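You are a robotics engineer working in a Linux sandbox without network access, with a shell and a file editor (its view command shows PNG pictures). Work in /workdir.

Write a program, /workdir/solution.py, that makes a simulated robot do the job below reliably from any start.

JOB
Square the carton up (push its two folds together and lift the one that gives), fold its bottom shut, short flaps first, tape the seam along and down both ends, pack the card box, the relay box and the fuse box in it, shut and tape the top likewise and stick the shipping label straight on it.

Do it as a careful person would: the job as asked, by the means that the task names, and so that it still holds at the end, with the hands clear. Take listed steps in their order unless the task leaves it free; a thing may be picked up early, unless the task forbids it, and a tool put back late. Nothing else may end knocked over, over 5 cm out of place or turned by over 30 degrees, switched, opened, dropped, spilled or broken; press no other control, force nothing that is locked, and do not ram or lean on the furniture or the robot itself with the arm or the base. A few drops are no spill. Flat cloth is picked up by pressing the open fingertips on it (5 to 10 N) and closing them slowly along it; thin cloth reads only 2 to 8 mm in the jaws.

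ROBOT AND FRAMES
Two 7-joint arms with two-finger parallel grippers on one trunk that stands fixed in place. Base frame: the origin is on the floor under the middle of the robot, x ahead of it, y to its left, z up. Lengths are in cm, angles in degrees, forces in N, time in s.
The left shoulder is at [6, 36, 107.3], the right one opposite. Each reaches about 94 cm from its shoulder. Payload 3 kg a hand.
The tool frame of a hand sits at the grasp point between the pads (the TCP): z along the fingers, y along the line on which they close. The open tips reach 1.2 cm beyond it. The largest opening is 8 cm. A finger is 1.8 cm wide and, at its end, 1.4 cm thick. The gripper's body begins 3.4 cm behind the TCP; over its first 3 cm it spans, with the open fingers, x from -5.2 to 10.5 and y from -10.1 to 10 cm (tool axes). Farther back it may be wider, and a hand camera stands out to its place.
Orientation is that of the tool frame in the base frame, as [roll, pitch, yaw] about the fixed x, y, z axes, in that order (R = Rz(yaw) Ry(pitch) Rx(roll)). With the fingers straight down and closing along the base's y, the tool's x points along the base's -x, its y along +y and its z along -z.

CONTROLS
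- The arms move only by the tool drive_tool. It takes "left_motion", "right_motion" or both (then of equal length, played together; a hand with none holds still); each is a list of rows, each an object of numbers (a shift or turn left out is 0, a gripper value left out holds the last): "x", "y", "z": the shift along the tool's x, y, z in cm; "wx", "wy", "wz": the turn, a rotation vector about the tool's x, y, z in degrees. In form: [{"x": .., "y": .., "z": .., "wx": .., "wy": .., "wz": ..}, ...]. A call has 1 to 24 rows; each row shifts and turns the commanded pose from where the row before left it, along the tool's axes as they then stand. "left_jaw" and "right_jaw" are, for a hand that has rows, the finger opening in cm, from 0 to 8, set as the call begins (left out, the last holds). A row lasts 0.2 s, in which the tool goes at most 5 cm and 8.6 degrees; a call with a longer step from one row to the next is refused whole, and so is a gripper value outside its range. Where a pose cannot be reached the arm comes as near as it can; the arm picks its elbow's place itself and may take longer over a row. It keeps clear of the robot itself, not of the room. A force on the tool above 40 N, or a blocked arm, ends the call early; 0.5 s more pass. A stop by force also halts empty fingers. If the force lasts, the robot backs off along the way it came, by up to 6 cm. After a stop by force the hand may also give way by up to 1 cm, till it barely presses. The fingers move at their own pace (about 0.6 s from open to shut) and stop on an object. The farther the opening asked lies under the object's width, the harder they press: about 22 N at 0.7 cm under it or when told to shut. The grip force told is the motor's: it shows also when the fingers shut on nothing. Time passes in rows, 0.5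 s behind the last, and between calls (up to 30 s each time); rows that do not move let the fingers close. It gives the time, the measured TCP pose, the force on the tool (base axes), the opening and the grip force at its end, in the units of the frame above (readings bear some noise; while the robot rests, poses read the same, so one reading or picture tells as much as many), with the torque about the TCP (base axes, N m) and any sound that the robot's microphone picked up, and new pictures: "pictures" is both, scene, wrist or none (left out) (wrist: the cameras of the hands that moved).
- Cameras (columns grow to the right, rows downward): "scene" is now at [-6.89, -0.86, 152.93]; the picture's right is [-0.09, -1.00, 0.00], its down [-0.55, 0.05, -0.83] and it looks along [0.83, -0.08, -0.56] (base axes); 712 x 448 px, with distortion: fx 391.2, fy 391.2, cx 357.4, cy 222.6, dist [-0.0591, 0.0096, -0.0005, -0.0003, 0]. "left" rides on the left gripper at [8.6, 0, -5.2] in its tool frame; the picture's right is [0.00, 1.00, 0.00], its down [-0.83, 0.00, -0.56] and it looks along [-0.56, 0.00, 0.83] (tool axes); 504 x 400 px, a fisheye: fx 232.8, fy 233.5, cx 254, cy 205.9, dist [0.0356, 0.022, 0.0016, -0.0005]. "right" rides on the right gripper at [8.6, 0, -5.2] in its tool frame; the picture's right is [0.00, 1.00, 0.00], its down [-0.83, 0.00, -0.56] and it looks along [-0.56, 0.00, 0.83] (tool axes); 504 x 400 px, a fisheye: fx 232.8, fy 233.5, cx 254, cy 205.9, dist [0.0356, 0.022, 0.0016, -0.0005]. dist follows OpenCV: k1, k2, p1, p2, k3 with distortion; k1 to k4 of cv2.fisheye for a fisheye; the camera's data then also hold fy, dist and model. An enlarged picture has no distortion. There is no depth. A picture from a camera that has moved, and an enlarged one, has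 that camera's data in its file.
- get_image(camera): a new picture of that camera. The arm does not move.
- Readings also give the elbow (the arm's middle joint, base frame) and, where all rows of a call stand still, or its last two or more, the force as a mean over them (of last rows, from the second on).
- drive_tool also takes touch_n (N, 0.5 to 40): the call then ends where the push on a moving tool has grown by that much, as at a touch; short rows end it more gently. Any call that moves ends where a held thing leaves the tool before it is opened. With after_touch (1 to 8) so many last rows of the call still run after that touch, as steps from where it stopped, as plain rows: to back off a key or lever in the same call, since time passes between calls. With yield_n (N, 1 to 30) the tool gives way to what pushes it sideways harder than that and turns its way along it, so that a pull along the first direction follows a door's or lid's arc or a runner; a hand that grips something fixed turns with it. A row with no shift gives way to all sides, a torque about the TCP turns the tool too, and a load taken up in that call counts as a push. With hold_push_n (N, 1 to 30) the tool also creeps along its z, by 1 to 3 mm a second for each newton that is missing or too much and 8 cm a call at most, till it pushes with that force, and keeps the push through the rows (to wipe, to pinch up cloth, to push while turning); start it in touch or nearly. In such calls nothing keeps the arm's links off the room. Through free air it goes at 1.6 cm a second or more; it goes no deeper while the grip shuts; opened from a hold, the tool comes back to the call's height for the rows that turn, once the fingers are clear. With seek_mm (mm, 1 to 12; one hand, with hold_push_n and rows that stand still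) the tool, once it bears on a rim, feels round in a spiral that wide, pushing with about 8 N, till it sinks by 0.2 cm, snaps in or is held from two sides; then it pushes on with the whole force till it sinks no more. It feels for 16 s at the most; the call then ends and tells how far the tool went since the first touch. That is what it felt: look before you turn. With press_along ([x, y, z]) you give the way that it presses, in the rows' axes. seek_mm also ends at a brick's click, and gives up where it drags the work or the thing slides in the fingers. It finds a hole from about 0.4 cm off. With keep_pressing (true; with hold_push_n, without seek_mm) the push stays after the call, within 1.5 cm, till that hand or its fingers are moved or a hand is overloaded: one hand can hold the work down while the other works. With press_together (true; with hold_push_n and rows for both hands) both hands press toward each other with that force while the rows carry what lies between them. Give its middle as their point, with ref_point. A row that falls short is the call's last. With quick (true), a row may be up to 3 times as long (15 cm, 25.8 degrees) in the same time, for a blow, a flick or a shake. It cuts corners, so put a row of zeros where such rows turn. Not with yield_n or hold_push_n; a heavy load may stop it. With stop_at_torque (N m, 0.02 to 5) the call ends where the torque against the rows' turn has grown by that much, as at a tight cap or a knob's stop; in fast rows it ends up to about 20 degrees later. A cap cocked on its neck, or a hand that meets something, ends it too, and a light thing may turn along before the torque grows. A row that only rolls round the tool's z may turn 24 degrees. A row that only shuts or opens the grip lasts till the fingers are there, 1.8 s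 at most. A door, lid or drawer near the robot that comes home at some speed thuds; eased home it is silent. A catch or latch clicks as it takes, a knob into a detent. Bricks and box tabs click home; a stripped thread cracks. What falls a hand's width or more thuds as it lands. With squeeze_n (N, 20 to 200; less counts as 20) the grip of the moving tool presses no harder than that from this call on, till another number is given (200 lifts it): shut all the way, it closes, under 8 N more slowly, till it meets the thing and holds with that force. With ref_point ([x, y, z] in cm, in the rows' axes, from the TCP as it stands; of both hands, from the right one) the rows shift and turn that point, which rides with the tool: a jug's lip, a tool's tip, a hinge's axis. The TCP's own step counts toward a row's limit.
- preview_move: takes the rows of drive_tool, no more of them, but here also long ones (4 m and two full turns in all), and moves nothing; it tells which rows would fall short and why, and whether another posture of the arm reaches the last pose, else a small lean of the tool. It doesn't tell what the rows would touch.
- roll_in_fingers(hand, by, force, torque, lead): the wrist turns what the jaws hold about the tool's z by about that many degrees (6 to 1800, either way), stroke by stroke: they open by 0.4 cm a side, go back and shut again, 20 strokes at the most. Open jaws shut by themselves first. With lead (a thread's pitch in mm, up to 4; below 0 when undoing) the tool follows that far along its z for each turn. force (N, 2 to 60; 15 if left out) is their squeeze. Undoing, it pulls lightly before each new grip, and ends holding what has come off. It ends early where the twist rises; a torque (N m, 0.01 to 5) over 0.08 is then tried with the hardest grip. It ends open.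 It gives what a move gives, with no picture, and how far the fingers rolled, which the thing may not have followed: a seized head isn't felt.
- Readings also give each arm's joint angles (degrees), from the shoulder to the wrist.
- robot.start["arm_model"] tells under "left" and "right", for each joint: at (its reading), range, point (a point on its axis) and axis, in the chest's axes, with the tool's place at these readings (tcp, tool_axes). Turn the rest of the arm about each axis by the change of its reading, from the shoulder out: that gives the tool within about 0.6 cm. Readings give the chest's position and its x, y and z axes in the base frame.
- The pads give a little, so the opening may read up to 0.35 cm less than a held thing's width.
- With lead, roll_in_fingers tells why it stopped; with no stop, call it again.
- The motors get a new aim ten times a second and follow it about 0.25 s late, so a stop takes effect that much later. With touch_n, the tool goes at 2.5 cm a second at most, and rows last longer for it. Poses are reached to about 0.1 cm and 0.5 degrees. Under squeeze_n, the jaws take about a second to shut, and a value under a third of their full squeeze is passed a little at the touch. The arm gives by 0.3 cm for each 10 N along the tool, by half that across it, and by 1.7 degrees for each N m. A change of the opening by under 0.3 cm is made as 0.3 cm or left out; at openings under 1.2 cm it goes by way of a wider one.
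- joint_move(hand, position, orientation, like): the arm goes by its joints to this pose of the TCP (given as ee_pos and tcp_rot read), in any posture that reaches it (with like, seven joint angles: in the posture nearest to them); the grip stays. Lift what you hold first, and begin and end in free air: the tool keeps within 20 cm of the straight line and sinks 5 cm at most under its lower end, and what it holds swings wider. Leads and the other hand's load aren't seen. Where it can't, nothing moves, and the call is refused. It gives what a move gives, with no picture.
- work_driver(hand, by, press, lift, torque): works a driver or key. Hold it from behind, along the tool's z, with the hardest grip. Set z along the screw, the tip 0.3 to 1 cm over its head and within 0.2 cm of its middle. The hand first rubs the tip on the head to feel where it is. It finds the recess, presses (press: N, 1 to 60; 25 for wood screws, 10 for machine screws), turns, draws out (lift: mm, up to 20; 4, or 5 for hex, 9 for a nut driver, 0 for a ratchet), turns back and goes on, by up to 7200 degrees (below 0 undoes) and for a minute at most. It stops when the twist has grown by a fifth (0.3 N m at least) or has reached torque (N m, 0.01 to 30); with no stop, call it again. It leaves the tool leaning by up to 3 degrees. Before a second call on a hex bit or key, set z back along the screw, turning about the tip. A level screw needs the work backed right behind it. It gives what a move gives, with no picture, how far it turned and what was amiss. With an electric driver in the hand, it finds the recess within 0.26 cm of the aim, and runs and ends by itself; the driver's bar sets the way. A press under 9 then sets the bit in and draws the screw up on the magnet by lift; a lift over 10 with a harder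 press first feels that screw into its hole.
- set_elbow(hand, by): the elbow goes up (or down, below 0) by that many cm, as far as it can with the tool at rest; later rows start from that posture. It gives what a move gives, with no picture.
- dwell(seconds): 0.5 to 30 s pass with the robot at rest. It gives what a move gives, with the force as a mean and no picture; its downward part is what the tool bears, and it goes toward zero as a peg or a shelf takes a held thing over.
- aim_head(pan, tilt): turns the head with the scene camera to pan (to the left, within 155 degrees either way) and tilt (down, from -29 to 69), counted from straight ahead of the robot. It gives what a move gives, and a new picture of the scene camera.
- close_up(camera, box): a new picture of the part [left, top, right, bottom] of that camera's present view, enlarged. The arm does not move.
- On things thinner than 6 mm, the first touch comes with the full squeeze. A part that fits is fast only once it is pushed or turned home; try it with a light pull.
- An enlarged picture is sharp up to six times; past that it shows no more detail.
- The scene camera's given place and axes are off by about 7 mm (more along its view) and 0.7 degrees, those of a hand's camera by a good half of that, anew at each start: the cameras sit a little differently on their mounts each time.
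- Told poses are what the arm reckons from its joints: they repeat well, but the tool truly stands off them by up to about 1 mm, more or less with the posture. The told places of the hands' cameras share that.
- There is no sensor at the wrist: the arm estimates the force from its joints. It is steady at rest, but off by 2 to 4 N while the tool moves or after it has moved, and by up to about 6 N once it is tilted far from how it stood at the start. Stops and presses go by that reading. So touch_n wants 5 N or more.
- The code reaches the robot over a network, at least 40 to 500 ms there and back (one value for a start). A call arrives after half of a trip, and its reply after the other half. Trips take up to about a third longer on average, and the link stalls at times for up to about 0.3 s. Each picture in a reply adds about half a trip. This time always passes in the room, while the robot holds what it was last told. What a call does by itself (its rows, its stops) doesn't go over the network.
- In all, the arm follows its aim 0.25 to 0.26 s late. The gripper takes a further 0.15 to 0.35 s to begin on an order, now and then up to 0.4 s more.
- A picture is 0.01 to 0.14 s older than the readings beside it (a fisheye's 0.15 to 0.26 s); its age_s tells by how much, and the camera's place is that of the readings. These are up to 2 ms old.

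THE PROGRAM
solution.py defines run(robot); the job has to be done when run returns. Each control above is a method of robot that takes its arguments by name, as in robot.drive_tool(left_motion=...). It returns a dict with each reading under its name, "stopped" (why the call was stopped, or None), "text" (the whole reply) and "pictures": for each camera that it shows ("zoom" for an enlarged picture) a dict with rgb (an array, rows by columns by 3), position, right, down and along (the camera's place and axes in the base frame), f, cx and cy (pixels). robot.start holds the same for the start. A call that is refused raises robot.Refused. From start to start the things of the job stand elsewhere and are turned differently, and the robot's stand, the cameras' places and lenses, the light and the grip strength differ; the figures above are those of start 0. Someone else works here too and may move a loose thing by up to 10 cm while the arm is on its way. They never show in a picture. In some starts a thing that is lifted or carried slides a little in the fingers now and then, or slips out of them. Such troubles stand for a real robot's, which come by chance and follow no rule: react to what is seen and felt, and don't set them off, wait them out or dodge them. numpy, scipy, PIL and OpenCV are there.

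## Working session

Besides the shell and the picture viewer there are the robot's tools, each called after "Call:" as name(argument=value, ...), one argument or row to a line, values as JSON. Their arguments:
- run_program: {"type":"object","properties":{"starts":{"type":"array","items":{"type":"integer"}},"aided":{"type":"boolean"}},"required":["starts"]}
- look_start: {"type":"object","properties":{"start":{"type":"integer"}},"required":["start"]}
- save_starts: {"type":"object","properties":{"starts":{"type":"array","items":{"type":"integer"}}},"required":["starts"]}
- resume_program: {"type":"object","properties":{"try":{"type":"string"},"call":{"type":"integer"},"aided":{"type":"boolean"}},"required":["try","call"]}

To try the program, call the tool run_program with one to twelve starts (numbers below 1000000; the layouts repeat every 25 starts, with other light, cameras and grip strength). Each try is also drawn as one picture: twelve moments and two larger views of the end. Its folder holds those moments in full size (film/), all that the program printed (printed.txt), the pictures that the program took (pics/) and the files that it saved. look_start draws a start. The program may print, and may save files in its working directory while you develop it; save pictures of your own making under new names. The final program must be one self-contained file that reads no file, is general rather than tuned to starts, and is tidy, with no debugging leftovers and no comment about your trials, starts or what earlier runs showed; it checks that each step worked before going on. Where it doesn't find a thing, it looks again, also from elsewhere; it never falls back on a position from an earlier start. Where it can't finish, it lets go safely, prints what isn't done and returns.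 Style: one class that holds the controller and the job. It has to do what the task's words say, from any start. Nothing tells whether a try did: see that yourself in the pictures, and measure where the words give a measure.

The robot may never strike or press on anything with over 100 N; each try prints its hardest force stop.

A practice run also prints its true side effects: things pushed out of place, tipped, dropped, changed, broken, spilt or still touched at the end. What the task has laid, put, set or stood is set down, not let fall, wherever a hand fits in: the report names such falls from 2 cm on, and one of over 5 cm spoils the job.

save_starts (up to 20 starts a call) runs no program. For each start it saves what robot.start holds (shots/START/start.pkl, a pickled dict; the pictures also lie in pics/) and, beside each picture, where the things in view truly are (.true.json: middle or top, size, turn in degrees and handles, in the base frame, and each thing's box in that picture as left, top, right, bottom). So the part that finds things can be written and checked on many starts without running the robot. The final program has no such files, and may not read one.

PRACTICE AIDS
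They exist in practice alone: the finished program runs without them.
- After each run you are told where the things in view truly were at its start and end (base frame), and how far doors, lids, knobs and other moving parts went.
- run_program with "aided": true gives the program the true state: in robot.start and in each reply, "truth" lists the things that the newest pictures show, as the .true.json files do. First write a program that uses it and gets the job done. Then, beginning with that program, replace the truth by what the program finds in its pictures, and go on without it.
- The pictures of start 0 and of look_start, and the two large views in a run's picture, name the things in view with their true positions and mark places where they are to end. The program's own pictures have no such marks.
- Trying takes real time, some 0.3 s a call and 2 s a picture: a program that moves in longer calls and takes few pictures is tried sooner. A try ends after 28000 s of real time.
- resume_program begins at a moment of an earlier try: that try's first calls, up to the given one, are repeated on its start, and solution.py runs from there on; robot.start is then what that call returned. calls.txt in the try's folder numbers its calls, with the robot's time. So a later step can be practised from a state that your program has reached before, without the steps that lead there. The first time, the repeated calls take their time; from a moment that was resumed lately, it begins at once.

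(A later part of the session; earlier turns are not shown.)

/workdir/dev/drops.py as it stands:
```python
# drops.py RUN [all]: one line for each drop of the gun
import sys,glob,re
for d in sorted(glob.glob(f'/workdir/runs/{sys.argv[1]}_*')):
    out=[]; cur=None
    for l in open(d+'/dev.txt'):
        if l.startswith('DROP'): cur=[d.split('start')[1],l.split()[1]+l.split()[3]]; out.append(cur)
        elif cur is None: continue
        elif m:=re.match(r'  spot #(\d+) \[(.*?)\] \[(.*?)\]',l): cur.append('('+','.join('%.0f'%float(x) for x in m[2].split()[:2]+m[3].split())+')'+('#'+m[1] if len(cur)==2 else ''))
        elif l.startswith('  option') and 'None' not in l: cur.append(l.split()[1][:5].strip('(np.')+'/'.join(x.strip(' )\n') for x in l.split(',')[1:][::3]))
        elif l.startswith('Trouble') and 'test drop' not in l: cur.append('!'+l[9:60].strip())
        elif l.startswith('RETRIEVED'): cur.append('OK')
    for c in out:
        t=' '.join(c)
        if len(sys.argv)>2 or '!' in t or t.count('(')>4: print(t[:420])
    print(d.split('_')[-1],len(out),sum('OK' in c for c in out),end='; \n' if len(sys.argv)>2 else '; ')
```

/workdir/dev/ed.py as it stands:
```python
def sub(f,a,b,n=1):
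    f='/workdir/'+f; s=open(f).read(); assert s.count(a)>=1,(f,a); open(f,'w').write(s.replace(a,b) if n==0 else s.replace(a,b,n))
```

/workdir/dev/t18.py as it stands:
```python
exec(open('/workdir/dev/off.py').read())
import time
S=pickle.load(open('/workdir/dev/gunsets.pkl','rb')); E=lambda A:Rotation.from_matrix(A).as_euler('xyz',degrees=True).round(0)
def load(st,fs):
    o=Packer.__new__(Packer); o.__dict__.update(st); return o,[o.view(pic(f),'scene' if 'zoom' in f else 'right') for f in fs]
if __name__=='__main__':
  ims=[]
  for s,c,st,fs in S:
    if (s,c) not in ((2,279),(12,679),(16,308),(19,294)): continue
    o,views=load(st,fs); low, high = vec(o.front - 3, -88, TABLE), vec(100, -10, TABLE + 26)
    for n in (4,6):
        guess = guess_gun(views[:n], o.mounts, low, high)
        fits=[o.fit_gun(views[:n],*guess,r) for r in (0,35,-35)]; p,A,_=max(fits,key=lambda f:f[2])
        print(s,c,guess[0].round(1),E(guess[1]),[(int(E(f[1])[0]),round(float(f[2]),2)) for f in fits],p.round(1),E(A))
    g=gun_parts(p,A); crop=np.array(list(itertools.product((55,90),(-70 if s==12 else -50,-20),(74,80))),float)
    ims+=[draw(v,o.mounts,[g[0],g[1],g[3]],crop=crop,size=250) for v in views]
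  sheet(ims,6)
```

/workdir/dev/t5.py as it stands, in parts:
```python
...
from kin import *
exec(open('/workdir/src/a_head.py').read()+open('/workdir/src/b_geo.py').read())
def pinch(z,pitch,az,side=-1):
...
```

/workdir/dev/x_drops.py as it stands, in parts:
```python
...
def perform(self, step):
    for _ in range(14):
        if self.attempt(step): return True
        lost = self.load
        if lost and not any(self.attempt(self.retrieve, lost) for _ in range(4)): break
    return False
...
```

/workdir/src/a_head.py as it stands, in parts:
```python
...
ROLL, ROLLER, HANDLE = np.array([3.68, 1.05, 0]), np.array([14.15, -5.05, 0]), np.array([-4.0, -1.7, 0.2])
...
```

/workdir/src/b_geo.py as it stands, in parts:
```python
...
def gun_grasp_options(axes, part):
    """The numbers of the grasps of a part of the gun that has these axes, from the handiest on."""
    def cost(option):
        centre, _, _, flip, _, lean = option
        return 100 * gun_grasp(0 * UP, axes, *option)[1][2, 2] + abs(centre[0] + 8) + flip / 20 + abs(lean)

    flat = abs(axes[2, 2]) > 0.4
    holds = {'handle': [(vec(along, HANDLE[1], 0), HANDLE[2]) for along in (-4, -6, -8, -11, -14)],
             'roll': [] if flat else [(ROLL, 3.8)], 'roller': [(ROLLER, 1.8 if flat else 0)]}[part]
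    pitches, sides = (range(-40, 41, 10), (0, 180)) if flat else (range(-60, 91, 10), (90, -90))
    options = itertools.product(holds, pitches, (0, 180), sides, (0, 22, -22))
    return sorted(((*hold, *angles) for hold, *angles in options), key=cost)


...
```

```bash
cd /workdir && cat src/f_erect.py src/g_fold.py src/h_tape.py
```

```text
    # ------------------------------------------------------------ erecting the carton

    def flat_goal(self):
        return vec(self.front + 8.5, -16, 0)

    def out_of_the_way(self, name, pose):
        """Whether a box leaves room for the carton and for the left hand that works on it."""
        goal = self.flat_goal()
        lane = on_table([cuboid((0, 22, 2), (3.5, 13, 2)), cuboid((1, 0, 2), (14, 18, 2))], goal)
        fold = on_table([cuboid((-3, HALF_L, 2), (11, 1.5, 2))], self.things['carton'])
        return gap(self.solid(name, pose), np.vstack([lane, fold])) > 1.5

    def slide_flat(self):
        """Clamps the flat carton between the closed fingertips and slides it within easy reach."""
        def fingertips(hand, inward, z=TABLE + 0.3):
            return at_fold(hand, offset, inward + BOARD * (abs(offset) > HALF_H), z, roll=15)

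        def merit(x, hand):
            pose = at_fold(hand, x, -1, TABLE + 0.3, roll=15)
            poses = [within(flat, pose) for flat in np.linspace(self.things['carton'], goal, 4)]
            return min(self.room(poses, 0, 'carton'), 1) - abs(x) / 20 - 50 * max(stretch(hand, poses[0]) - 0.99, 0)

        # The carton creeps a little in the clamp, so the hands go on that much farther.
        goal = moved(self.flat_goal(), np.clip(self.flat_goal()[0] - self.things['carton'][0], -1.2, 1.2))
        offset = max((0, -3, 3, -8, 8, -11), key=lambda x: min(merit(x, hand) for hand in HANDS))
        for hand in HANDS:
            self.reach(hand, within(self.things['carton'], fingertips(hand, -1, TABLE + 11)), 0)
        if not self.stayed('carton', *HANDS):
            return
        flat = self.things['carton']
        self.together(lambda hand: [fingertips(hand, -1, TABLE + 4)], frame=flat, step=2.5)
        if self.together(lambda hand: [fingertips(hand, -1)], frame=flat, step=1, touch=8):
            inward = self.press(INWARD, fingertips, flat, 10, 1.5)
            way = np.linspace(flat, goal, 8)
            self.together(lambda hand: [within(station, fingertips(hand, inward)) for station in way], step=1.2, turn=3)
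            self.together(lambda hand: [fingertips(hand, -1)], frame=goal, step=1)
            self.things['carton'] = self.flat_goal()
        self.together(lambda hand: [raised(self.aim[hand], 11)], step=2.5)

    def prepare_flat(self):
        """Makes room, brings the flat carton to its place and leaves the hands over its folds."""
        for _ in range(6):
            self.shift(list(BOXES), self.out_of_the_way)
            if (abs(self.things['carton'] - self.flat_goal()) > (2.2, 2, 4)).any():
                self.slide_flat()
                continue
            for hand in HANDS:
                self.reach(hand, within(self.things['carton'], at_fold(hand, 0, -1, TABLE + 11)), 5)
            if self.stayed('carton', *HANDS):
                return
        raise RuntimeError('the flat carton does not come to its place')

    def square_up(self):
        """Pushes the two folds together, lifts the right one, which gives, and swings it over the top."""
        def low(hand, inward):
            return at_fold(hand, 0, inward, TABLE + (0.3 if hand == LEFT else 0.8))

        def swung(hand, angle):
            if hand == LEFT:
                tilt, back = np.interp(angle, (45, 75), (8, 20)), np.interp(angle, (30, 60, 88, 102), (0, 0.4, 0.8, 13))
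                return at_fold(hand, 0, -back, TABLE + 0.3 + 0.015 * tilt + np.interp(angle, (88, 102), (0, 5)), tilt)
            radius = 2 * HALF_W - np.interp(angle, (22, 45, 80, 100), (0, 0.3, 0.3, 0.6))
            return at_fold(hand, 0, 2 * HALF_W - radius * cos(angle) - BOARD * sin(angle),
                           TABLE + BOARD * (1 - cos(angle)) + radius * sin(angle))

        for push in (24, 28, 32):
            self.prepare_flat()
            flat = self.things['carton']
            self.together(lambda hand: [raised(low(hand, -1), 4)], frame=flat, step=2.5)
            if not self.together(lambda hand: [low(hand, -1)], frame=flat, step=1, touch=8):
                raise RuntimeError('something lies beside the folds')
            self.press(INWARD, low, flat, push, 3)
            self.lift(RIGHT, 3, step=0.3)
            self.together(lambda hand: [swung(hand, angle) for angle in range(18, 103, 7)], frame=flat, step=1.2)
            # Folded card springs back: bend it on to its stop, then let it come back slowly.
            self.move({RIGHT: [swung(RIGHT, angle) for angle in (109, 116, 123)]}, flat, step=1.2)
            self.move({RIGHT: [swung(RIGHT, angle) for angle in (130, 137, 144)]}, flat, step=0.5, touch=12)
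            self.move({RIGHT: [swung(RIGHT, angle) for angle in range(123, 66, -7)]}, flat, step=0.5, touch=10)
            self.lift(RIGHT, 6, step=1.5)
            self.park()
            view = self.zoom(skeleton(lying_carton(flat, 60)))
            numbers, share = refine([view], self.mounts, lambda trial: [(lying_carton(trial, trial[3]), 'brown')],
                                    (*flat, 75), (3, 3, 10, 20), (3, 1.2, 0.5), self.bulk('carton'))
            if share > 0.6 and numbers[3] > 58:
                self.things['carton'], self.angles[0] = numbers[:3], numbers[3]
                return
            self.find('carton')
        raise RuntimeError('the carton does not open')

    def hands_beside(self, pose, jaws, margin):
        """Brings both hands to pose(hand, inward) in the carton's frame, a little short of its walls."""
        def above(hand):
            place, axes = raised(pose(hand, -margin - 1), 16)
            half_way = [(place, ry(-90) @ axes)] if axes[2, 0] > 0.5 else []    # the way round that the wrist can go
            return half_way + [(place, axes), raised(pose(hand, -margin), 6)]

        for _ in range(4):
            carton = self.things['carton']
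            for hand in HANDS:
                self.reach(hand, self.aloft(hand, (within(carton, pose(hand, -9))[0], leaning(hand, 0))), jaws)
            if self.stayed('carton', *HANDS):
                carton = self.things['carton']
                self.together(above, frame=carton)
                if self.together(lambda hand: [pose(hand, -margin)], frame=carton, step=1, touch=10):
                    return carton
                self.together(lambda hand: [raised(self.aim[hand], 16)], step=2)
        raise RuntimeError('the hands do not get beside the carton')

    def hoist(self, held, frame):
        """Clamps the carton between the hands and lifts it off the table. Returns how far in they press."""
        inward = max(self.press(INWARD, held, frame, 12, 2.5), 0.6)
        self.together(lambda hand: [held(hand, inward), raised(held(hand, inward), 4)], frame=frame, step=1)
        return self.press(INWARD, lambda hand, depth: raised(held(hand, depth), 4), frame, 12, inward + 1.2, inward)

    def set_down(self, held, inward, frame):
        """Lowers the clamped carton till the hands are at held(hand, inward), and takes them away."""
        if self.pressing(INWARD, frame) < 4:
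            raise RuntimeError('the carton has left the hands')
        self.together(lambda hand: [raised(held(hand, inward), 2)], frame=frame, step=2)
        self.together(lambda hand: [held(hand, inward)], frame=frame, step=0.4)
        self.together(lambda hand: [held(hand, -3)], frame=frame, step=0.7)
        self.together(lambda hand: [raised(held(hand, -7.5), 21)], frame=frame)

    def slide_carton(self, goal, from_above=False):
        """Clamps the half shut carton and slides it. From above, the hands pass over the gun, but only push sideways."""
        def held(hand, inward):
            if from_above:
                return tip_at(vec(0, SIDE[hand] * (HALF_W + BOARD - inward), self.rim - 2), leaning(hand, 10), -0.9)
            return sideways(hand, vec(0, 0, self.rim - 3.3), 0, HALF_W + BOARD - inward, 8)

        carton = self.hands_beside(held, 7, 2)
        inward = self.press(INWARD, held, carton, 12, 2.5)
        way = np.linspace(carton, goal, 6)
        self.together(lambda hand: [within(station, held(hand, inward)) for station in way], step=1, turn=3)
        self.things['carton'] = goal
        self.together(lambda hand: [held(hand, -2), raised(held(hand, -7.5), 18)], frame=goal, step=2)
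        self.find('carton')

    def stand_up(self):
        """Squeezes the tube square between both hands and stands it on its top flaps."""
        def held(hand, inward, z=TABLE + 11.2, roll=-90, y=-11.2 * cos(self.angles[0]) / sin(self.angles[0])):
            return sideways(hand, vec(0, y, z), roll, HALF_L + BOARD - inward)

        if not self.rim:
            inward = self.hoist(held, self.hands_beside(held, np.interp(self.angles[0], (60, 72), (4, 7)), 4))
            goal = vec(min(self.front + 12.8, 70.5) + 2.35, self.bench[1], 0)
            self.together(lambda hand: [held(hand, inward, TABLE + 22, roll, 0) for roll in range(-90, 1, 15)],
                          frame=goal, step=2, turn=6)
            self.set_down(lambda hand, depth: held(hand, depth, TABLE + 13.5, 0, 0), inward, goal)
            self.things['carton'], self.rim, self.angles[0] = moved(goal, -2.35, 0, 90), BOTTOM_RIM, 90
        self.find('carton')

    # ------------------------------------------------------------ folding the bottom

    def fold_short_flaps(self):
        """Folds both short flaps far past flat with the inner fingers, since they spring back by nearly half."""
        def fork(hand, inward, up):
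            place = vec(SIDE[hand] * (HALF_L + 5.5 - inward), 0, BOTTOM_RIM - BOARD + up + TIP)
            return place, rz(-90) @ DOWN

        carton = self.approach('carton', {hand: fork(hand, -5, 14) for hand in HANDS}, 8)
        for way in (((-3, 6.5), (2, 6), (3, 3.5), (3.3, -3.6), (2, -3.6)), ((3.3, -3.6), (3.3, 5), (0, 14))):
            self.together(lambda hand: [fork(hand, *station) for station in way], frame=carton, step=1)
        self.expect(0, 90, 0, 90)

    def spin(self):
        """Turns the carton by a long flap till its seam points away from the robot."""
        grasp = vec(0, -HALF_W - BOARD / 2, BOTTOM_RIM + FLAP - 1.3), DOWN
        carton = self.approach('carton', {RIGHT: raised(grasp, 6)}, 4)
        self.move({RIGHT: [grasp]}, carton, step=1.5)
        self.grip(RIGHT, 0)
        self.move({RIGHT: [within(station, grasp) for station in np.linspace(carton, self.bench, 18)]}, turn=6)
        self.things['carton'] = self.bench
        self.grip(RIGHT, 4)
        self.lift(RIGHT, 6)
        self.find('carton')
        if (abs(self.things['carton'] - self.bench) > (2, 3, 8)).any():
            raise RuntimeError('the carton has not followed the hand')

    def fold_long_flaps(self):
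        """Presses both long flaps flat, so that they stay about half shut."""
        def pushing(hand, angle):
            return on_flap(hand, BOTTOM_RIM, angle, 35, 0, 5.5)

        carton = self.approach('carton', {hand: raised(pushing(hand, -50), 10) for hand in HANDS}, 6)
        for angles in (range(-50, 96, 13), (95,), range(80, -11, -15)):
            self.together(lambda hand: [pushing(hand, angle) for angle in angles], frame=carton, step=1.5)
        self.expect(45, 90, 45, 90)

    # ------------------------------------------------------------ taping

    def sealed(self):
        """Whether tape shows on both sides of the seam, all along the top and down the near wall."""
        self.find('carton')
        way = [(x, 0.2) for x in np.linspace(11, -11.5, 10)] + [(-HALF_L - BOARD, z) for z in (-1, -2.3, -3.6)]
        points = np.array([[within(self.things['carton'], (vec(x, y, self.rim + z), DOWN))[0] for x, z in way]
                           for y in (-5, -0.8, 0.8, 5)])
        r, _, b = np.moveaxis(colours_at(self.zoom(points.reshape(-1, 3)), self.mounts, points), -1, 0)
        warmth = (r - b) / (r + b + 0.15)
        return (warmth[1:3] > np.median(warmth[::3]) + 0.11).all()

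    def tape(self):
        """Fetches the gun, tapes the seam and lays the gun back."""
        if self.sealed():
            return
        if (abs(self.things['carton'] - self.bench) > (1, 2.5, 4.5)).any():
            self.slide_carton(self.bench)
        self.find('gun')
        for _ in range(3):
            handle = within(self.things['gun'], on_handle())
            excess = 70 * (stretch(RIGHT, handle) - 0.99)
            if excess > 0.7:
                self.slide_gun(self.things['gun'] - excess * unit(from_shoulder(RIGHT, handle[0]) * (1, 1, 0)))
        self.grip_gun(on_handle())
        try:
            self.lay_tape()
        finally:
            if self.holds(RIGHT):
                self.lay_gun_back()
        if not self.sealed():
            raise RuntimeError('the tape does not cover the seam')

    def lay_gun_back(self):
        """Draws the gun off the carton to the side, which parts the tape, and lays it where it was."""
        (place, axes), gun = self.aim[RIGHT], self.things['gun']
        if place[1] > self.bench[1] - 8:
            rise, upright = TABLE + 7.8 + LEG - self.rim, axes[2, 0] > 0.7
            shifts = ((0, 0, 8), (-8, -20, 12)) if upright else ((-2, 0, 0), (-2, -14, rise), (8, -20, rise))
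            self.move({RIGHT: [(place + rz(self.things['carton'][2]) @ shift, axes) for shift in shifts]}, step=1.8)
        self.move({RIGHT: [raised(on_handle(), 10), raised(on_handle(), 3)]}, gun, step=3, turn=6)
        self.move({RIGHT: [on_handle()]}, gun, step=0.7, touch=10)
        self.leave_gun()

    def gun_sag(self):
        """How far the gun has slid through the fingers, and how far its roller hangs to the right."""
        def shapes(trial):
            sagged = gun @ ry(trial[2])
            return [(gun_parts(place + gun @ (trial[0], 0, trial[1]) - sagged @ HANDLE, sagged)[0], 'red')]

        place, axes = self.pose(RIGHT)
        gun = axes @ HOLD.T
        view = self.zoom(skeleton(grown(shapes(np.zeros(3))[0][0], 2)))
        (along, out, tilt), share = refine([view], self.mounts, shapes, np.zeros(3), (1, 0.5, 5), (1.5, 0.6, 0.3),
                                           grown(hand_parts((place, axes), 2.2), 0.3))
        return (max(along + 0.2, 0), out - (ROLLER - HANDLE)[0] * sin(tilt)) if share > 0.5 else (0, 0)

    def lay_tape(self):
        """Rolls the tape up the far wall, along the seam and down the near wall, while the left hand holds the carton."""
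        def roll(*stations, twist=0, step=0.8):
            self.heard = ''
            self.move({RIGHT: [taping(x, top + z, lean, twist, slid) for x, z, lean in stations]}, lane, step, 4)

        def steer(left):
            nonlocal slid, lane
            slid, right = self.gun_sag()
            lane = moved(carton, 0, left + right)

        def astride(z):
            return tip_at(vec(-7.7, 0, top + z), rz(-35) @ ry(-32) @ DOWN, 0.9)

        def aside(z):
            return tip_at(vec(min(71 - carton[0], 4), 5.8, top + z), leaning(LEFT, 35), 0.9)

        top, end, slid = self.rim + 0.2, HALF_L + BOARD + 1.2, 0.0
        carton = lane = self.approach('carton', {LEFT: astride(9)}, 8)
        if (abs(carton - self.bench) > (2.5, 4, 8)).any():
            raise RuntimeError('the carton has been moved')
        self.move({LEFT: [astride(-0.4)]}, carton, step=1)
        self.move({RIGHT: [raised(self.aim[RIGHT], 14), within(moved(carton, 0, -18), taping(-3, top + 11, 0))]}, step=3)
        roll((4, 11, 0), (end + 0.8, 4, 0), step=3)
        steer(0.3)
        roll((end + 0.8, -LEG, -1), step=1.5)
        # The tape is heard to unwind when it takes. If it doesn't, the roller is set on afresh.
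        for z, twist in ((-LEG, 4), (-1.5, 6)):
            for left in (0.3, 0.3, 0.9, -0.3, 0.3):
                roll((end, z, -1), twist=twist, step=0.5)
                if 'rip' in self.heard:
                    break
                roll((end + 0.8, z, -1))
                steer(left)
                roll((end + 0.8, z, -1))
                twist = 7
            else:
                raise RuntimeError('the tape does not take')
        roll((end, -0.7, -1), twist=twist)
        roll((end + 0.3, -0.7, 0))
        steer(0.1)
        roll((end + 0.2, 1, 0), (end - 1, 2.2, 0), (end - 2.7, 2.2, 0))
        slid += 1.1 - self.press({RIGHT: -UP}, lambda _, depth: taping(end - 2.7, top + 2 - depth, 0, 0, slid), lane, 9, 2.5)
        roll((end - 2.1, 0.9, 0), (2.5, 0.9, 0))
        self.angles = vec(90, 90, 90, 90, 90)
        self.move({LEFT: [astride(4), (vec(-7, 12, top + 8), rz(-55) @ ry(-32) @ DOWN), aside(5)]}, carton)
        self.move({LEFT: [aside(-0.5)]}, carton, step=1, jaws=6)
        roll((-4, 0.9, 0), (2 - end, 0.9, 10))
        roll(*[(1.5 - end, 1.6, lean) for lean in (15, 30, 45, 60, 75, 90)], (-end - 0.4, 1, 97), (-end - 0.4, -1, 97), step=2)
        inward = self.press({RIGHT: vec(1, 0, 0)}, lambda _, depth: taping(depth - end - 0.4, top - 1, 97, 0, slid),
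                            lane, 8, 2.5, slack=4)
        roll((inward - end - 0.4, -LEG, 97), step=0.5)
```

```bash
cd /workdir && cat src/i_pack.py src/j_label.py; cat dev/build.py
```

```text
    # ------------------------------------------------------------ packing

    def turn_over(self):
        """Takes the carton by its long walls and rolls it upright."""
        def held(hand, inward, x=2.5, z=TABLE + 12, roll=-180):
            return sideways(hand, vec(x, 0, z), roll, HALF_W + BOARD - inward, 8)

        if self.rim == BOTTOM_RIM:
            carton = self.hands_beside(held, 7, 2.5)
            inward = self.hoist(held, carton)
            self.together(lambda hand: [held(hand, inward, z=TABLE + 21)], frame=carton, step=2)
            self.together(lambda hand: [held(hand, inward, -2.5, TABLE + 22, roll) for roll in range(-180, 1, 15)],
                          frame=self.bench, step=2, turn=6)
            self.set_down(lambda hand, depth: held(hand, depth, -2.5, TABLE + 7, 0), inward, self.bench)
            self.things['carton'], self.rim, self.angles = self.bench, TOP_RIM, vec(90, 0, 0, 0, 0)
        self.find('carton')

    def spread_flaps(self):
        """Bends the long top flaps outward, to make room for the hand."""
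        def hooked(hand, y, z, tilt):
            return beside(hand, 0, y, TOP_RIM + z, tilt)

        carton = self.approach('carton', {hand: hooked(hand, 14, 17, 20) for hand in HANDS}, 4)
        for way in (((6.5, 11.7, 15), (6.5, 6.2, 15), (10, 6.2, 10), (13, 4.7, 10), (14.5, 1.7, 10), (14.5, 0, 10)),
                    ((14.5, 5, 10), (16, 14, 10))):
            self.together(lambda hand: [hooked(hand, *station) for station in way], frame=carton, step=2)
        self.expect(-45, 0, -45, 0)

    def packing_grasp(self, name, pose):
        """The grasp and the opening with which the right hand can take a box at this pose to the carton, or None."""
        for flip in (0, 180):
            grasp = vec(0, 0, TABLE + self.size(name)[2] - 0.7), rz(flip) @ DOWN @ ry(16)
            opening = self.free_opening(RIGHT, name, pose, grasp, 0.5)
            if opening:
                return grasp, opening
        return None

    def pack(self, name, x, roll, floor):
        """Sets a box crosswise on the floor height. The hand fills the carton's length, so it rolls to reach x."""
        def inside(up):
            z = floor + (height - 0.7) * cos(roll) + width / 2 * sin(roll) + up
            return vec(x, 0, z), ry(roll) @ rz(90) @ DOWN @ ry(16)

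        for _ in range(4):
            self.shift([name], self.packing_grasp)
            self.park(LEFT)
            grasp, opening = self.packing_grasp(name, self.things[name])
            if self.take(RIGHT, name, grasp, opening):
                break
        else:
            raise RuntimeError(f'the {name} does not come into the hand')
        carton, (_, width, height) = self.things['carton'], self.size(name)
        self.move({RIGHT: [raised(self.aim[RIGHT], 24), within(carton, inside(24))]}, step=2.5, turn=6)
        if self.move({RIGHT: [inside(1.5)]}, carton, step=1.5, touch=8):
            self.move({RIGHT: [inside(0.2)]}, carton, step=0.5, touch=8)
        if self.aim[RIGHT][0][2] > inside(4.2)[0][2]:
            self.move({RIGHT: [inside(24)]}, carton, step=2)
            self.carry(RIGHT, name, grasp, self.things[name], (24,))
            self.find('carton')
            raise RuntimeError(f'the {name} catches on something')
        self.release(RIGHT, 1.1)
        del self.things[name]
        self.move({RIGHT: [inside(5)]}, carton, step=1.5)

    def fell_in(self, name):
        """Whether a box that has slipped shows inside the open carton."""
        self.find('carton')
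        carton = self.things['carton']
        self.visit(RIGHT, (carton[0] + 8.6, carton[1], 100, 0))
        floor = (floor_plan((-11, -7.5), (45, 31), 0.5) + 3 * UP) @ rz(carton[2]).T + carton * (1, 1, 0)
        area = 0.25 * (likeness(colours_at(self.look(RIGHT), self.mounts, floor), COLOURS[name]) > 0.5).sum()
        return area > BOXES[name][0] * BOXES[name][1] / 2

    def pack_boxes(self):
        """Packs the card box and pushes it to the near end, then stacks the other two in the middle."""
        def pushing(x, z):
            return vec(x, 0, TABLE + z), ry(4) @ rz(90) @ DOWN @ ry(16)

        if 'card box' in self.things:
            self.pack('card box', -2.8, 20, TABLE + 0.7)
            self.move({RIGHT: [pushing(0.9, 9), pushing(0.9, 3.5)]}, self.things['carton'], step=1.5, jaws=0)
            self.grip(RIGHT, 8)
            self.move({RIGHT: [pushing(-1.1, 3.5), pushing(-0.6, 3.5)]}, self.things['carton'], step=0.7)
            self.lift(RIGHT, 24)
        floor = TABLE + 0.4
        for name, x in (('relay box', -0.8), ('fuse box', -1.1)):
            if name in self.things:
                self.pack(name, x, 8, floor)
                self.lift(RIGHT, 20)
            floor += self.size(name)[2]
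        self.expect(-45, 0, -45, 0)

    # ------------------------------------------------------------ closing

    def fold_top_short_flaps(self):
        """Folds both short flaps in by opening the jaws, and on down as far as the boxes allow."""
        def fork(hand, up):
            return beside(hand, -SIDE[hand] * (HALF_L + 2.3), 0, TOP_RIM + up, 18)

        carton = self.approach('carton', {hand: fork(hand, 14) for hand in (RIGHT, LEFT)}, 0)
        self.together(lambda hand: [fork(hand, 6.2)], frame=carton, step=1.5)
        for jaws in (2, 3.5, 5, 6.5, 8):
            self.together(lambda hand: [fork(hand, 6.2)], frame=carton, jaws=jaws)
        self.together(lambda hand: [fork(hand, -2.1)], frame=carton, step=1)
        self.together(lambda hand: [fork(hand, 14)], frame=carton, step=1.5)
        self.expect(-45, 65, -45, 65)

    def fold_top_long_flaps(self):
        """The right hand holds the short flaps flat till the left long flap lies on them, then folds the other."""
        def pushing(hand, angles):
            tilt, x = (np.interp(angles[0], (30, 90), (60, 50)), -5) if hand == LEFT else (50, 2)
            return [on_flap(hand, TOP_RIM, angle, tilt, x, np.interp(angle, (-20, 60), (7, 5))) for angle in angles]

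        def at(hand, *stations):
            return [beside(hand, -5 if hand == LEFT else 0, y, TOP_RIM + z, tilt) for y, z, tilt in stations]

        carton = self.approach('carton', {RIGHT: at(RIGHT, (1.5, 14, 15))[0], LEFT: at(LEFT, (24, 14, 40))[0]}, 8)
        self.move({RIGHT: at(RIGHT, (1.5, -1, 15))}, carton, step=1)
        self.move({LEFT: at(LEFT, (18, 3.7, 60))}, carton, step=2, jaws=6)
        self.move({LEFT: pushing(LEFT, range(-55, 36, 15))}, carton, step=1)
        self.move({LEFT: pushing(LEFT, range(60, 76, 15))}, carton, step=1)
        self.move({RIGHT: at(RIGHT, (2.5, 5.7, 15), (6, 13.7, 20), (22, 13.7, 35), (18, 3.7, 50))}, carton, step=2)
        self.move({LEFT: pushing(LEFT, [96])}, carton, step=1)
        self.move({RIGHT: pushing(RIGHT, range(-54, 97, 15))}, carton, step=1)
        self.together(lambda hand: pushing(hand, range(81, 5, -15)), frame=carton, step=1.5)
        self.expect(45, 90, 45, 90)

    # ------------------------------------------------------------ labelling

    def take_label(self, heading):
        """Pinches the corner that juts out of the feeder."""
        def pinch(z, pitch=32, back=0.0):
            return pinching(heading, TABLE + FEEDER[2] + 0.5 + z, pitch, back)

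        label = self.approach('label', {LEFT: pinch(8, back=5)}, 2.5)
        self.move({LEFT: [pinch(0, back=4)]}, label, step=2)
        if not self.move({LEFT: [pinch(0)]}, label, step=1, touch=10):
            raise RuntimeError('something is in the way of the label')
        self.grip(LEFT, 0)
        self.move({LEFT: [pinch(3, 28, 0.3), pinch(12, 24, 2)]}, label, step=1)

    def label_error(self, spot, slope):
        """How far the label is off the spot (x, y, yaw), when it slopes down to the carton's top by so much."""
        def shapes(trial):
            axes = rz(trial[2]) @ ry(trial[3]) @ rx(trial[4])
            middle = vec(*trial[:2], TOP_RIM + 0.2 + 7.5 * sin(slope))
            return [(placed(sheet_parts(LABEL, vec(0, 0, 0), 0), middle, axes), 'white')]

        guess, hand = (*spot, slope, slope), hand_parts(self.pose(LEFT), 0)
        view = self.zoom(skeleton(grown(shapes(guess)[0][0], 3)))
        pose, share = refine([view], self.mounts, shapes, guess, (3, 3, 15, 4, 4), (2.5, 1, 0.4), grown(hand, 0.4))
        if share < 0.5:
            raise RuntimeError('the label is not on the carton')
        return vec(*((pose[:3] - spot) @ rz(spot[2]))[:2], pose[2] - spot[2])

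    def lay_label(self):
        """Lays the label straight on the left flap, tacks it with the right hand and lets go."""
        def pinch(z, back=0.0):
            return pinching(heading, TOP_RIM + 0.2 + z, 24, back)

        label, heading = self.things['label'], max(-60, -72 - self.things['label'][2])
        on_feeder = self.opening(LEFT) > 0.5 or self.settle('label', [self.zoom(skeleton(feeder_parts(label)))], label)
        if on_feeder:
            self.take_label(heading)
        self.glance('carton')
        frame = spot = moved(self.things['carton'], 0, 4.2)
        if on_feeder:
            self.move({LEFT: [pinch(10)]}, frame, step=2.5)
        else:
            self.reach(LEFT, within(frame, pinch(10)))
        for tries_left in (3, 2, 1, 0):
            self.move({LEFT: [pinch(6), pinch(2.5)]}, frame, step=1)
            error = self.label_error(spot, 10)
            if (abs(error) < (0.8, 0.3, 1.2)).all() or not tries_left:
                break
            self.lift(LEFT, 3.5, step=1)
            frame = moved(frame, *-error)
        self.reach(RIGHT, within(spot, dab(4.2, -2.5, 5, 25)), 0)
        self.press({RIGHT: -UP}, lambda _, depth: dab(4.2, -2.5, 0.8 - depth, 25), spot, 8, 2)
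        self.move({LEFT: [pinch(2.8)] * 3}, frame, jaws=1.3)
        self.move({LEFT: [pinch(2.8, 4)]}, frame, step=0.6)

    def press_label(self):
        """Presses the label down all over, and checks that it lies straight."""
        spot = moved(self.things['carton'], 0, 4.2)
        self.park(LEFT)
        self.reach(RIGHT, within(spot, dab(1.6, -2.7, 3)), 5)
        for x, y in itertools.product((1.6, -1.6), (-2.7, 0, 2.7)):
            self.move({RIGHT: [raised(self.aim[RIGHT], 1.2), within(spot, dab(x, y, 1))]}, step=2)
            self.move({RIGHT: [dab(x, y, -1)]}, spot, step=0.25, touch=12)
        self.find('carton')
        if (abs(self.label_error(moved(self.things['carton'], 0, 4.2), 0)) > (3, 1, 5)).any():
            raise RuntimeError('the label is not straight')
#!/usr/bin/env python3
# build.py final | dev [LAST] [RUN STAGE] | exp RUN CALL < snippet (defines EXP(self))
import sys,glob,pickle,zlib,base64,os
src=''.join(open(f).read() for f in sorted(glob.glob('/workdir/src/*.py'))); a=sys.argv
enc=lambda st:base64.b64encode(zlib.compress(pickle.dumps(st))).decode()
run=lambda n:sorted(glob.glob(f'/workdir/runs/{n}*'))[0]
if a[1]=='exp':
    d=run(a[2]); n=int(a[3])
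    if os.path.exists(d+'/at.pkl'): at,head=pickle.load(open(d+'/at.pkl','rb')); st=dict(at[n],head=head,stage=0)
    else: st=pickle.load(open(d+'/state1.pkl','rb')); st['calls']=n; del st['aim']
    src+=open('/workdir/dev/hook.py').read()+f'LAST=99\nSTATE={enc(st)!r}\n'+sys.stdin.read(); print('resume',os.path.basename(d),'call',n)
elif a[1]=='dev':
    last=int(a[2]) if len(a)>2 else 99; s=''
    if len(a)>3:
        d=run(a[3]); st=pickle.load(open(f'{d}/state{a[4]}.pkl','rb')); s=enc(st); print('resume',os.path.basename(d),'call',st['calls'])
    src+=open('/workdir/dev/hook.py').read()+f'LAST={last}\nSTATE={s!r}\n'
open('/workdir/solution.py','w').write(src); compile(src,'s','exec'); print(src.count('\n'),'lines')
```

```bash
cd /workdir && python3 dev/drops.py 113 all | cut -c1-330; cat dev/t20.py; cat dev/seq.py
```

```text
0 out13 (72,-40,-89,-22,-47)#305 f-10/0 (69,-60,-91,-21,-47) f-20/0 (68,-62,-2,-0,-47) f0/0 (69,-60,1,-1,-16) OK
0 out14 (77,-43,-180,-4,-151)#422 f0/0 (69,-60,-180,-4,-15) f0/0 (69,-58,0,-0,-16) OK
0 out11 (70,-30,179,-4,-3)#524 f0/22 (69,-49,177,-3,-44) f0/0 (69,-60,176,-2,-17) f0/0 (69,-58,0,-0,-15) OK
0 back18 (69,-59,-1,-1,-13)#677 OK
0 out9 (57,-42,-1,0,-56)#890 f0/0 (68,-60,-0,-1,-15) OK
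0 out18 (69,-37,-91,49,-177)#947 f40/0 (66,-62,-1,-1,17) OK
0 out17 (68,-51,-179,-4,168)#1005 f0/0 (69,-60,176,-2,-17) f0/0 (69,-58,0,-0,-16) OK
0 back12 (65,-55,-0,-1,-7)#1117 OK
start0 8 8; 
12 out15 (84,-43,-179,-5,-139)#218 f0/0 !stopped in row 5 (right hand): the held thing left (87,-43,-178,-4,-138) f0/0 !the gun is not in the hand (88,-42,179,-3,-132) f0/0 !stopped in row 16 (right hand): the held thing left (80,-55,178,-4,-149) f0/0 (71,-62,180,-5,-158) f0/0 (69,-60,179,-4,-15) f0/0 (69,-58,-1,-1,-15) OK
12 out19 (71,-49,-177,-4,157)#403 f0/0 (69,-60,179,-4,-14) f0/0 !a hand fell short (69,-60,180,-4,-14) f0/0 (69,-58,-1,-1,-15) OK
12 out9 (67,-33,180,-5,-15)#514 f-10/22 !stopped in row 14 (right hand): the held thing left (70,-38,179,-3,-55) f0/0 !stopped in row 14 (right hand): the held thing left (74,-46,176,-4,-82) f-10/0 (69,-60,175,-2,-17) f0/0 !stopped in row 19 (right hand): the held thing left (75,-79,0,-0,25) OK
12 back14 !the gun is not to be seen !the gun is not to be seen !the gun is not to be seen !the gun is not to be seen
start12 4 3; 
16 out21 (78,-38,-91,-21,178)#218 f-30/0 (73,-62,-4,-1,-49) f0/0 (74,-60,-1,-0,-15) OK
16 out17 !the gun is not to be seen !the gun is not to be seen !the gun is not to be seen !the gun is not to be seen
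start16 2 1; 
19 out18 (68,-39,-90,49,-172)#224 f50/0 (68,-62,-1,-1,15) OK
19 out13 !the gun is not to be seen !the gun is not to be seen !the gun is not to be seen !the gun is not to be seen
start19 2 1; 
2 out11 (74,-67,91,-7,3)#212 f-10/0 (70,-58,-2,-1,-6) OK
2 out18 !the gun is not to be seen !the gun is not to be seen !the gun is not to be seen !the gun is not to be seen
start2 2 1; 
4 out16 (84,-38,-91,-22,-160)#230 (84,-38,-91,-21,-160) !the gun cannot be laid out again (84,-38,-91,-21,-160) !the gun cannot be laid out again (84,-38,-91,-21,-160) !the gun cannot be laid out again (84,-38,-91,-21,-160) !the gun cannot be laid out again
start4 1 0; 
6 out13 (78,-38,-90,-21,-117)#243 f0/0 (69,-60,-89,-21,-117) f-10/0 (68,-62,-2,-0,-50) f0/0 (69,-60,0,-1,-15) OK
6 out10 (68,-32,-180,-4,-9)#362 f0/22 (70,-50,178,-3,-48) f0/0 (69,-59,176,-1,-17) f0/0 (70,-58,-0,-1,-15) OK
6 out19 (74,-37,-90,-21,160)#463 f-20/0 (67,-64,1,-0,-39) f0/0 (69,-60,0,-1,-15) OK
6 over2 (79,-42,-90,-21,-102)#563 f-10/0 (69,-60,-89,-21,-102) f-20/0 (68,-62,-1,-0,-47) f0/0 (69,-60,0,-0,-15) OK
6 back18 (69,-61,1,-0,-15)#692 OK
6 out16 (76,-46,179,-4,-157)#905 f-10/0 (69,-60,179,-3,-15) f0/0 (70,-58,0,-1,-15) OK
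6 out10 (72,-38,-89,14,-45)#986 f10/0 (67,-64,0,-1,-15) OK
6 out18 (73,-38,-90,-21,161)#1043 f-20/0 (67,-64,1,-0,-39) f0/0 (69,-60,1,-0,-15) OK
6 over3 (89,-38,-1,-0,-114)#1123 f0/0 !stopped in row 17 (right hand): the held thing left (76,-51,-1,0,-109) f0/0 (69,-60,0,-0,-15) OK
6 back14 (68,-60,2,0,-23)#1229 OK
start6 10 10; 
8 out11 (78,-40,175,-3,-9)#216 f20/0 !stopped in row 7 (right hand): the arm was blocked (78,-40,178,-3,-9) f20/0 !stopped in row 8 (right hand): the arm was blocked (78,-40,176,-3,-8) f20/0 !stopped in row 8 (right hand): the arm was blocked (78,-40,177,-3,-8) f20/0 !stopped in row 7 (right hand): the arm was blocked
start8 1 0; 
exec(open('/workdir/dev/t18.py').read().split("if __name__")[0])
for s,c,st,fs in S:
    if (s,c) not in ((2,279),(12,679),(16,308),(19,294),(4,221),(4,250),(8,207)): continue
    o,views=load(st,fs); low, high = vec(o.front - 3, -88, TABLE), vec(100, -10, TABLE + 26)
    guess = guess_gun(views[:4], o.mounts, low, high)
    p,A,share=max([o.fit_gun(views[:4],*guess,r) for r in (0,35,-35)],key=lambda f:f[2])
    for y in (0,9):
        o.things=dict(o.things,carton=moved(o.things['carton'],0,y))
        print(s,c,p.round(1),E(A),o.things['carton'].round(0),[(k,(lambda x:x and (float(x[0][0]),*x[2:]))(o.plan_gun_grasp(p,A,k))) for k in GUN_OPENINGS])
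# seq.py RUN_start from to [kinds] [width]: sheet of the program's pictures
from PIL import Image, ImageDraw; import glob,sys
d=glob.glob(f'/workdir/runs/{sys.argv[1]}*')[0]; a,b=int(sys.argv[2]),int(sys.argv[3]); kinds=sys.argv[4].split(',') if len(sys.argv)>4 else ['zoom','right']; w=int(sys.argv[5]) if len(sys.argv)>5 else 300
fs=[f for f in sorted(glob.glob(d+'/pics/*.png')) if a<=int(f.split('/')[-1][:3])<=b and any(k in f.split('/')[-1] for k in kinds)]
cols=1500//w; h=w*4//5; W=Image.new('RGB',(cols*w,h*((len(fs)+cols-1)//cols)))
for k,f in enumerate(fs):
    i=Image.open(f); i.thumbnail((w,h),Image.LANCZOS); ImageDraw.Draw(i).text((4,4),f.split('/')[-1][:-4],fill='yellow'); W.paste(i,(k%cols*w,k//cols*h))
W.save('/workdir/pics/s.png'); print(len(fs))
```

```bash
cd /workdir && python3 - <<'E'
exec(open('/workdir/dev/ed.py').read())
sub('src/b_geo.py',"'roller': [(ROLLER, 1.8 if flat else 0)]}[part]","'roller': [(ROLLER, 0.3)]}[part]")
sub('src/z_run.py',"lost) for _ in range(4)):","lost) for _ in range(6)):")
sub('dev/x_drops.py',"lost) for _ in range(4)):","lost) for _ in range(6)):")
E
awk 'length>120{print FILENAME":"FNR": "length": "$0}' src/*.py; python3 dev/t20.py
```

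```text
src/b_geo.py:181: 121:     parts = ([cuboid((-8.73, -1.69, -0.11), (6.38, 0.94, 1.52))], disc(ROLL, 5.4, 2.5), disc(ROLL + 2.4 * UP, 3.7, 0.05),
src/b_geo.py:234: 121:     """Grasps of a box in its own frame, from the plainest on. Those that aren't firm may be askew or at its very end."""
src/d_ctl.py:67: 124:             short = any(np.linalg.norm(self.aim[hand][0] - self.pose(hand)[0]) > 3 + 0.06 * np.linalg.norm(self.force(hand))
src/d_ctl.py:193: 124:         return self.view(self.call('close_up', camera='scene', box=[int(b) for b in box.flat])['pictures']['zoom'], 'scene')
src/d_ctl.py:226: 126:         return np.vstack([np.zeros((0, 3, 4)), *(self.solid(*thing) for thing in self.things.items() if thing[0] not in but)])
src/d_ctl.py:266: 121:             found = found or any(self.visit(hand, spot) or self.locate(name, self.look(hand)) for spot in LOOKOUTS[hand])
src/e_box.py:67: 124:         near = [other for other in BOXES if other != name and other in self.things and not apart(other, self.things[other])]
src/f_erect.py:126: 121:         """Clamps the half shut carton and slides it. From above, the hands pass over the gun, but only push sideways."""
src/h_gun.py:98: 121:         """Lifts the upturned gun by the handle's end till it hangs from the fingers, turns it round and lays it down."""
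src/h_tape.py:60: 122:         """Rolls the tape up the far wall, along the seam and down the near wall, while the left hand holds the carton."""
src/h_tape.py:81: 121:         self.move({RIGHT: [raised(self.aim[RIGHT], 14), within(moved(carton, 0, -18), taping(-3, top + 11, 0))]}, step=3)
src/h_tape.py:101: 125:         slid += 1.1 - self.press({RIGHT: -UP}, lambda _, depth: taping(end - 2.7, top + 2 - depth, 0, 0, slid), lane, 9, 2.5)
src/h_tape.py:107: 127:         roll(*[(1.5 - end, 1.6, lean) for lean in (15, 30, 45, 60, 75, 90)], (-end - 0.4, 1, 97), (-end - 0.4, -1, 97), step=2)
2 279 [ 72.  -31.6  76.9] [   1.    1. -174.] [ 67. -19.  -4.] [('handle', None), ('roll', None), ('roller', None)]
2 279 [ 72.  -31.6  76.9] [   1.    1. -174.] [ 68. -10.  -4.] [('handle', (-14.0, 0, 0, 0, 0)), ('roll', None), ('roller', (14.15, -40, 0, 0, 0))]
4 221 [ 84.4 -37.9  79. ] [ -91.  -22. -160.] [ 67. -20. -10.] [('handle', None), ('roll', None), ('roller', (14.15, -20, 180, 90, 0))]
4 221 [ 84.4 -37.9  79. ] [ -91.  -22. -160.] [ 68. -12. -10.] [('handle', None), ('roll', None), ('roller', (14.15, -20, 180, 90, 0))]
4 250 [ 84.5 -37.9  79. ] [ -91.  -21. -160.] [ 68. -12. -10.] [('handle', None), ('roll', None), ('roller', (14.15, -20, 180, 90, 0))]
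4 250 [ 84.5 -37.9  79. ] [ -91.  -21. -160.] [ 70.  -3. -10.] [('handle', None), ('roll', None), ('roller', (14.15, -20, 180, 90, 0))]
8 207 [ 77.6 -39.7  76.7] [176.  -3.  -9.] [ 67. -20. -10.] [('handle', None), ('roll', None), ('roller', None)]
8 207 [ 77.6 -39.7  76.7] [176.  -3.  -9.] [ 68. -12. -10.] [('handle', (-8.0, 0, 0, 180, 0)), ('roll', None), ('roller', None)]
12 679 [ 69.5 -70.6  77. ] [ 1. -1. 29.] [ 68. -20.  -3.] [('handle', (-8.0, 0, 0, 0, 0)), ('roll', None), ('roller', None)]
12 679 [ 69.5 -70.6  77. ] [ 1. -1. 29.] [ 69. -11.  -3.] [('handle', (-8.0, 0, 0, 0, 0)), ('roll', None), ('roller', None)]
16 308 [ 76.8 -33.5  77. ] [   0.    0. -180.] [ 69. -19.  -9.] [('handle', (-8.0, 0, 0, 0, -22)), ('roll', None), ('roller', None)]
16 308 [ 76.8 -33.5  77. ] [   0.    0. -180.] [ 70. -10.  -9.] [('handle', (-8.0, 0, 0, 0, 0)), ('roll', None), ('roller', (14.15, -40, 0, 0, 0))]
19 294 [ 93.6 -36.7  77. ] [  0.  -0. 134.] [ 67. -20. -13.] [('handle', None), ('roll', None), ('roller', None)]
19 294 [ 93.6 -36.7  77. ] [  0.  -0. 134.] [ 69. -11. -13.] [('handle', None), ('roll', None), ('roller', None)]
```

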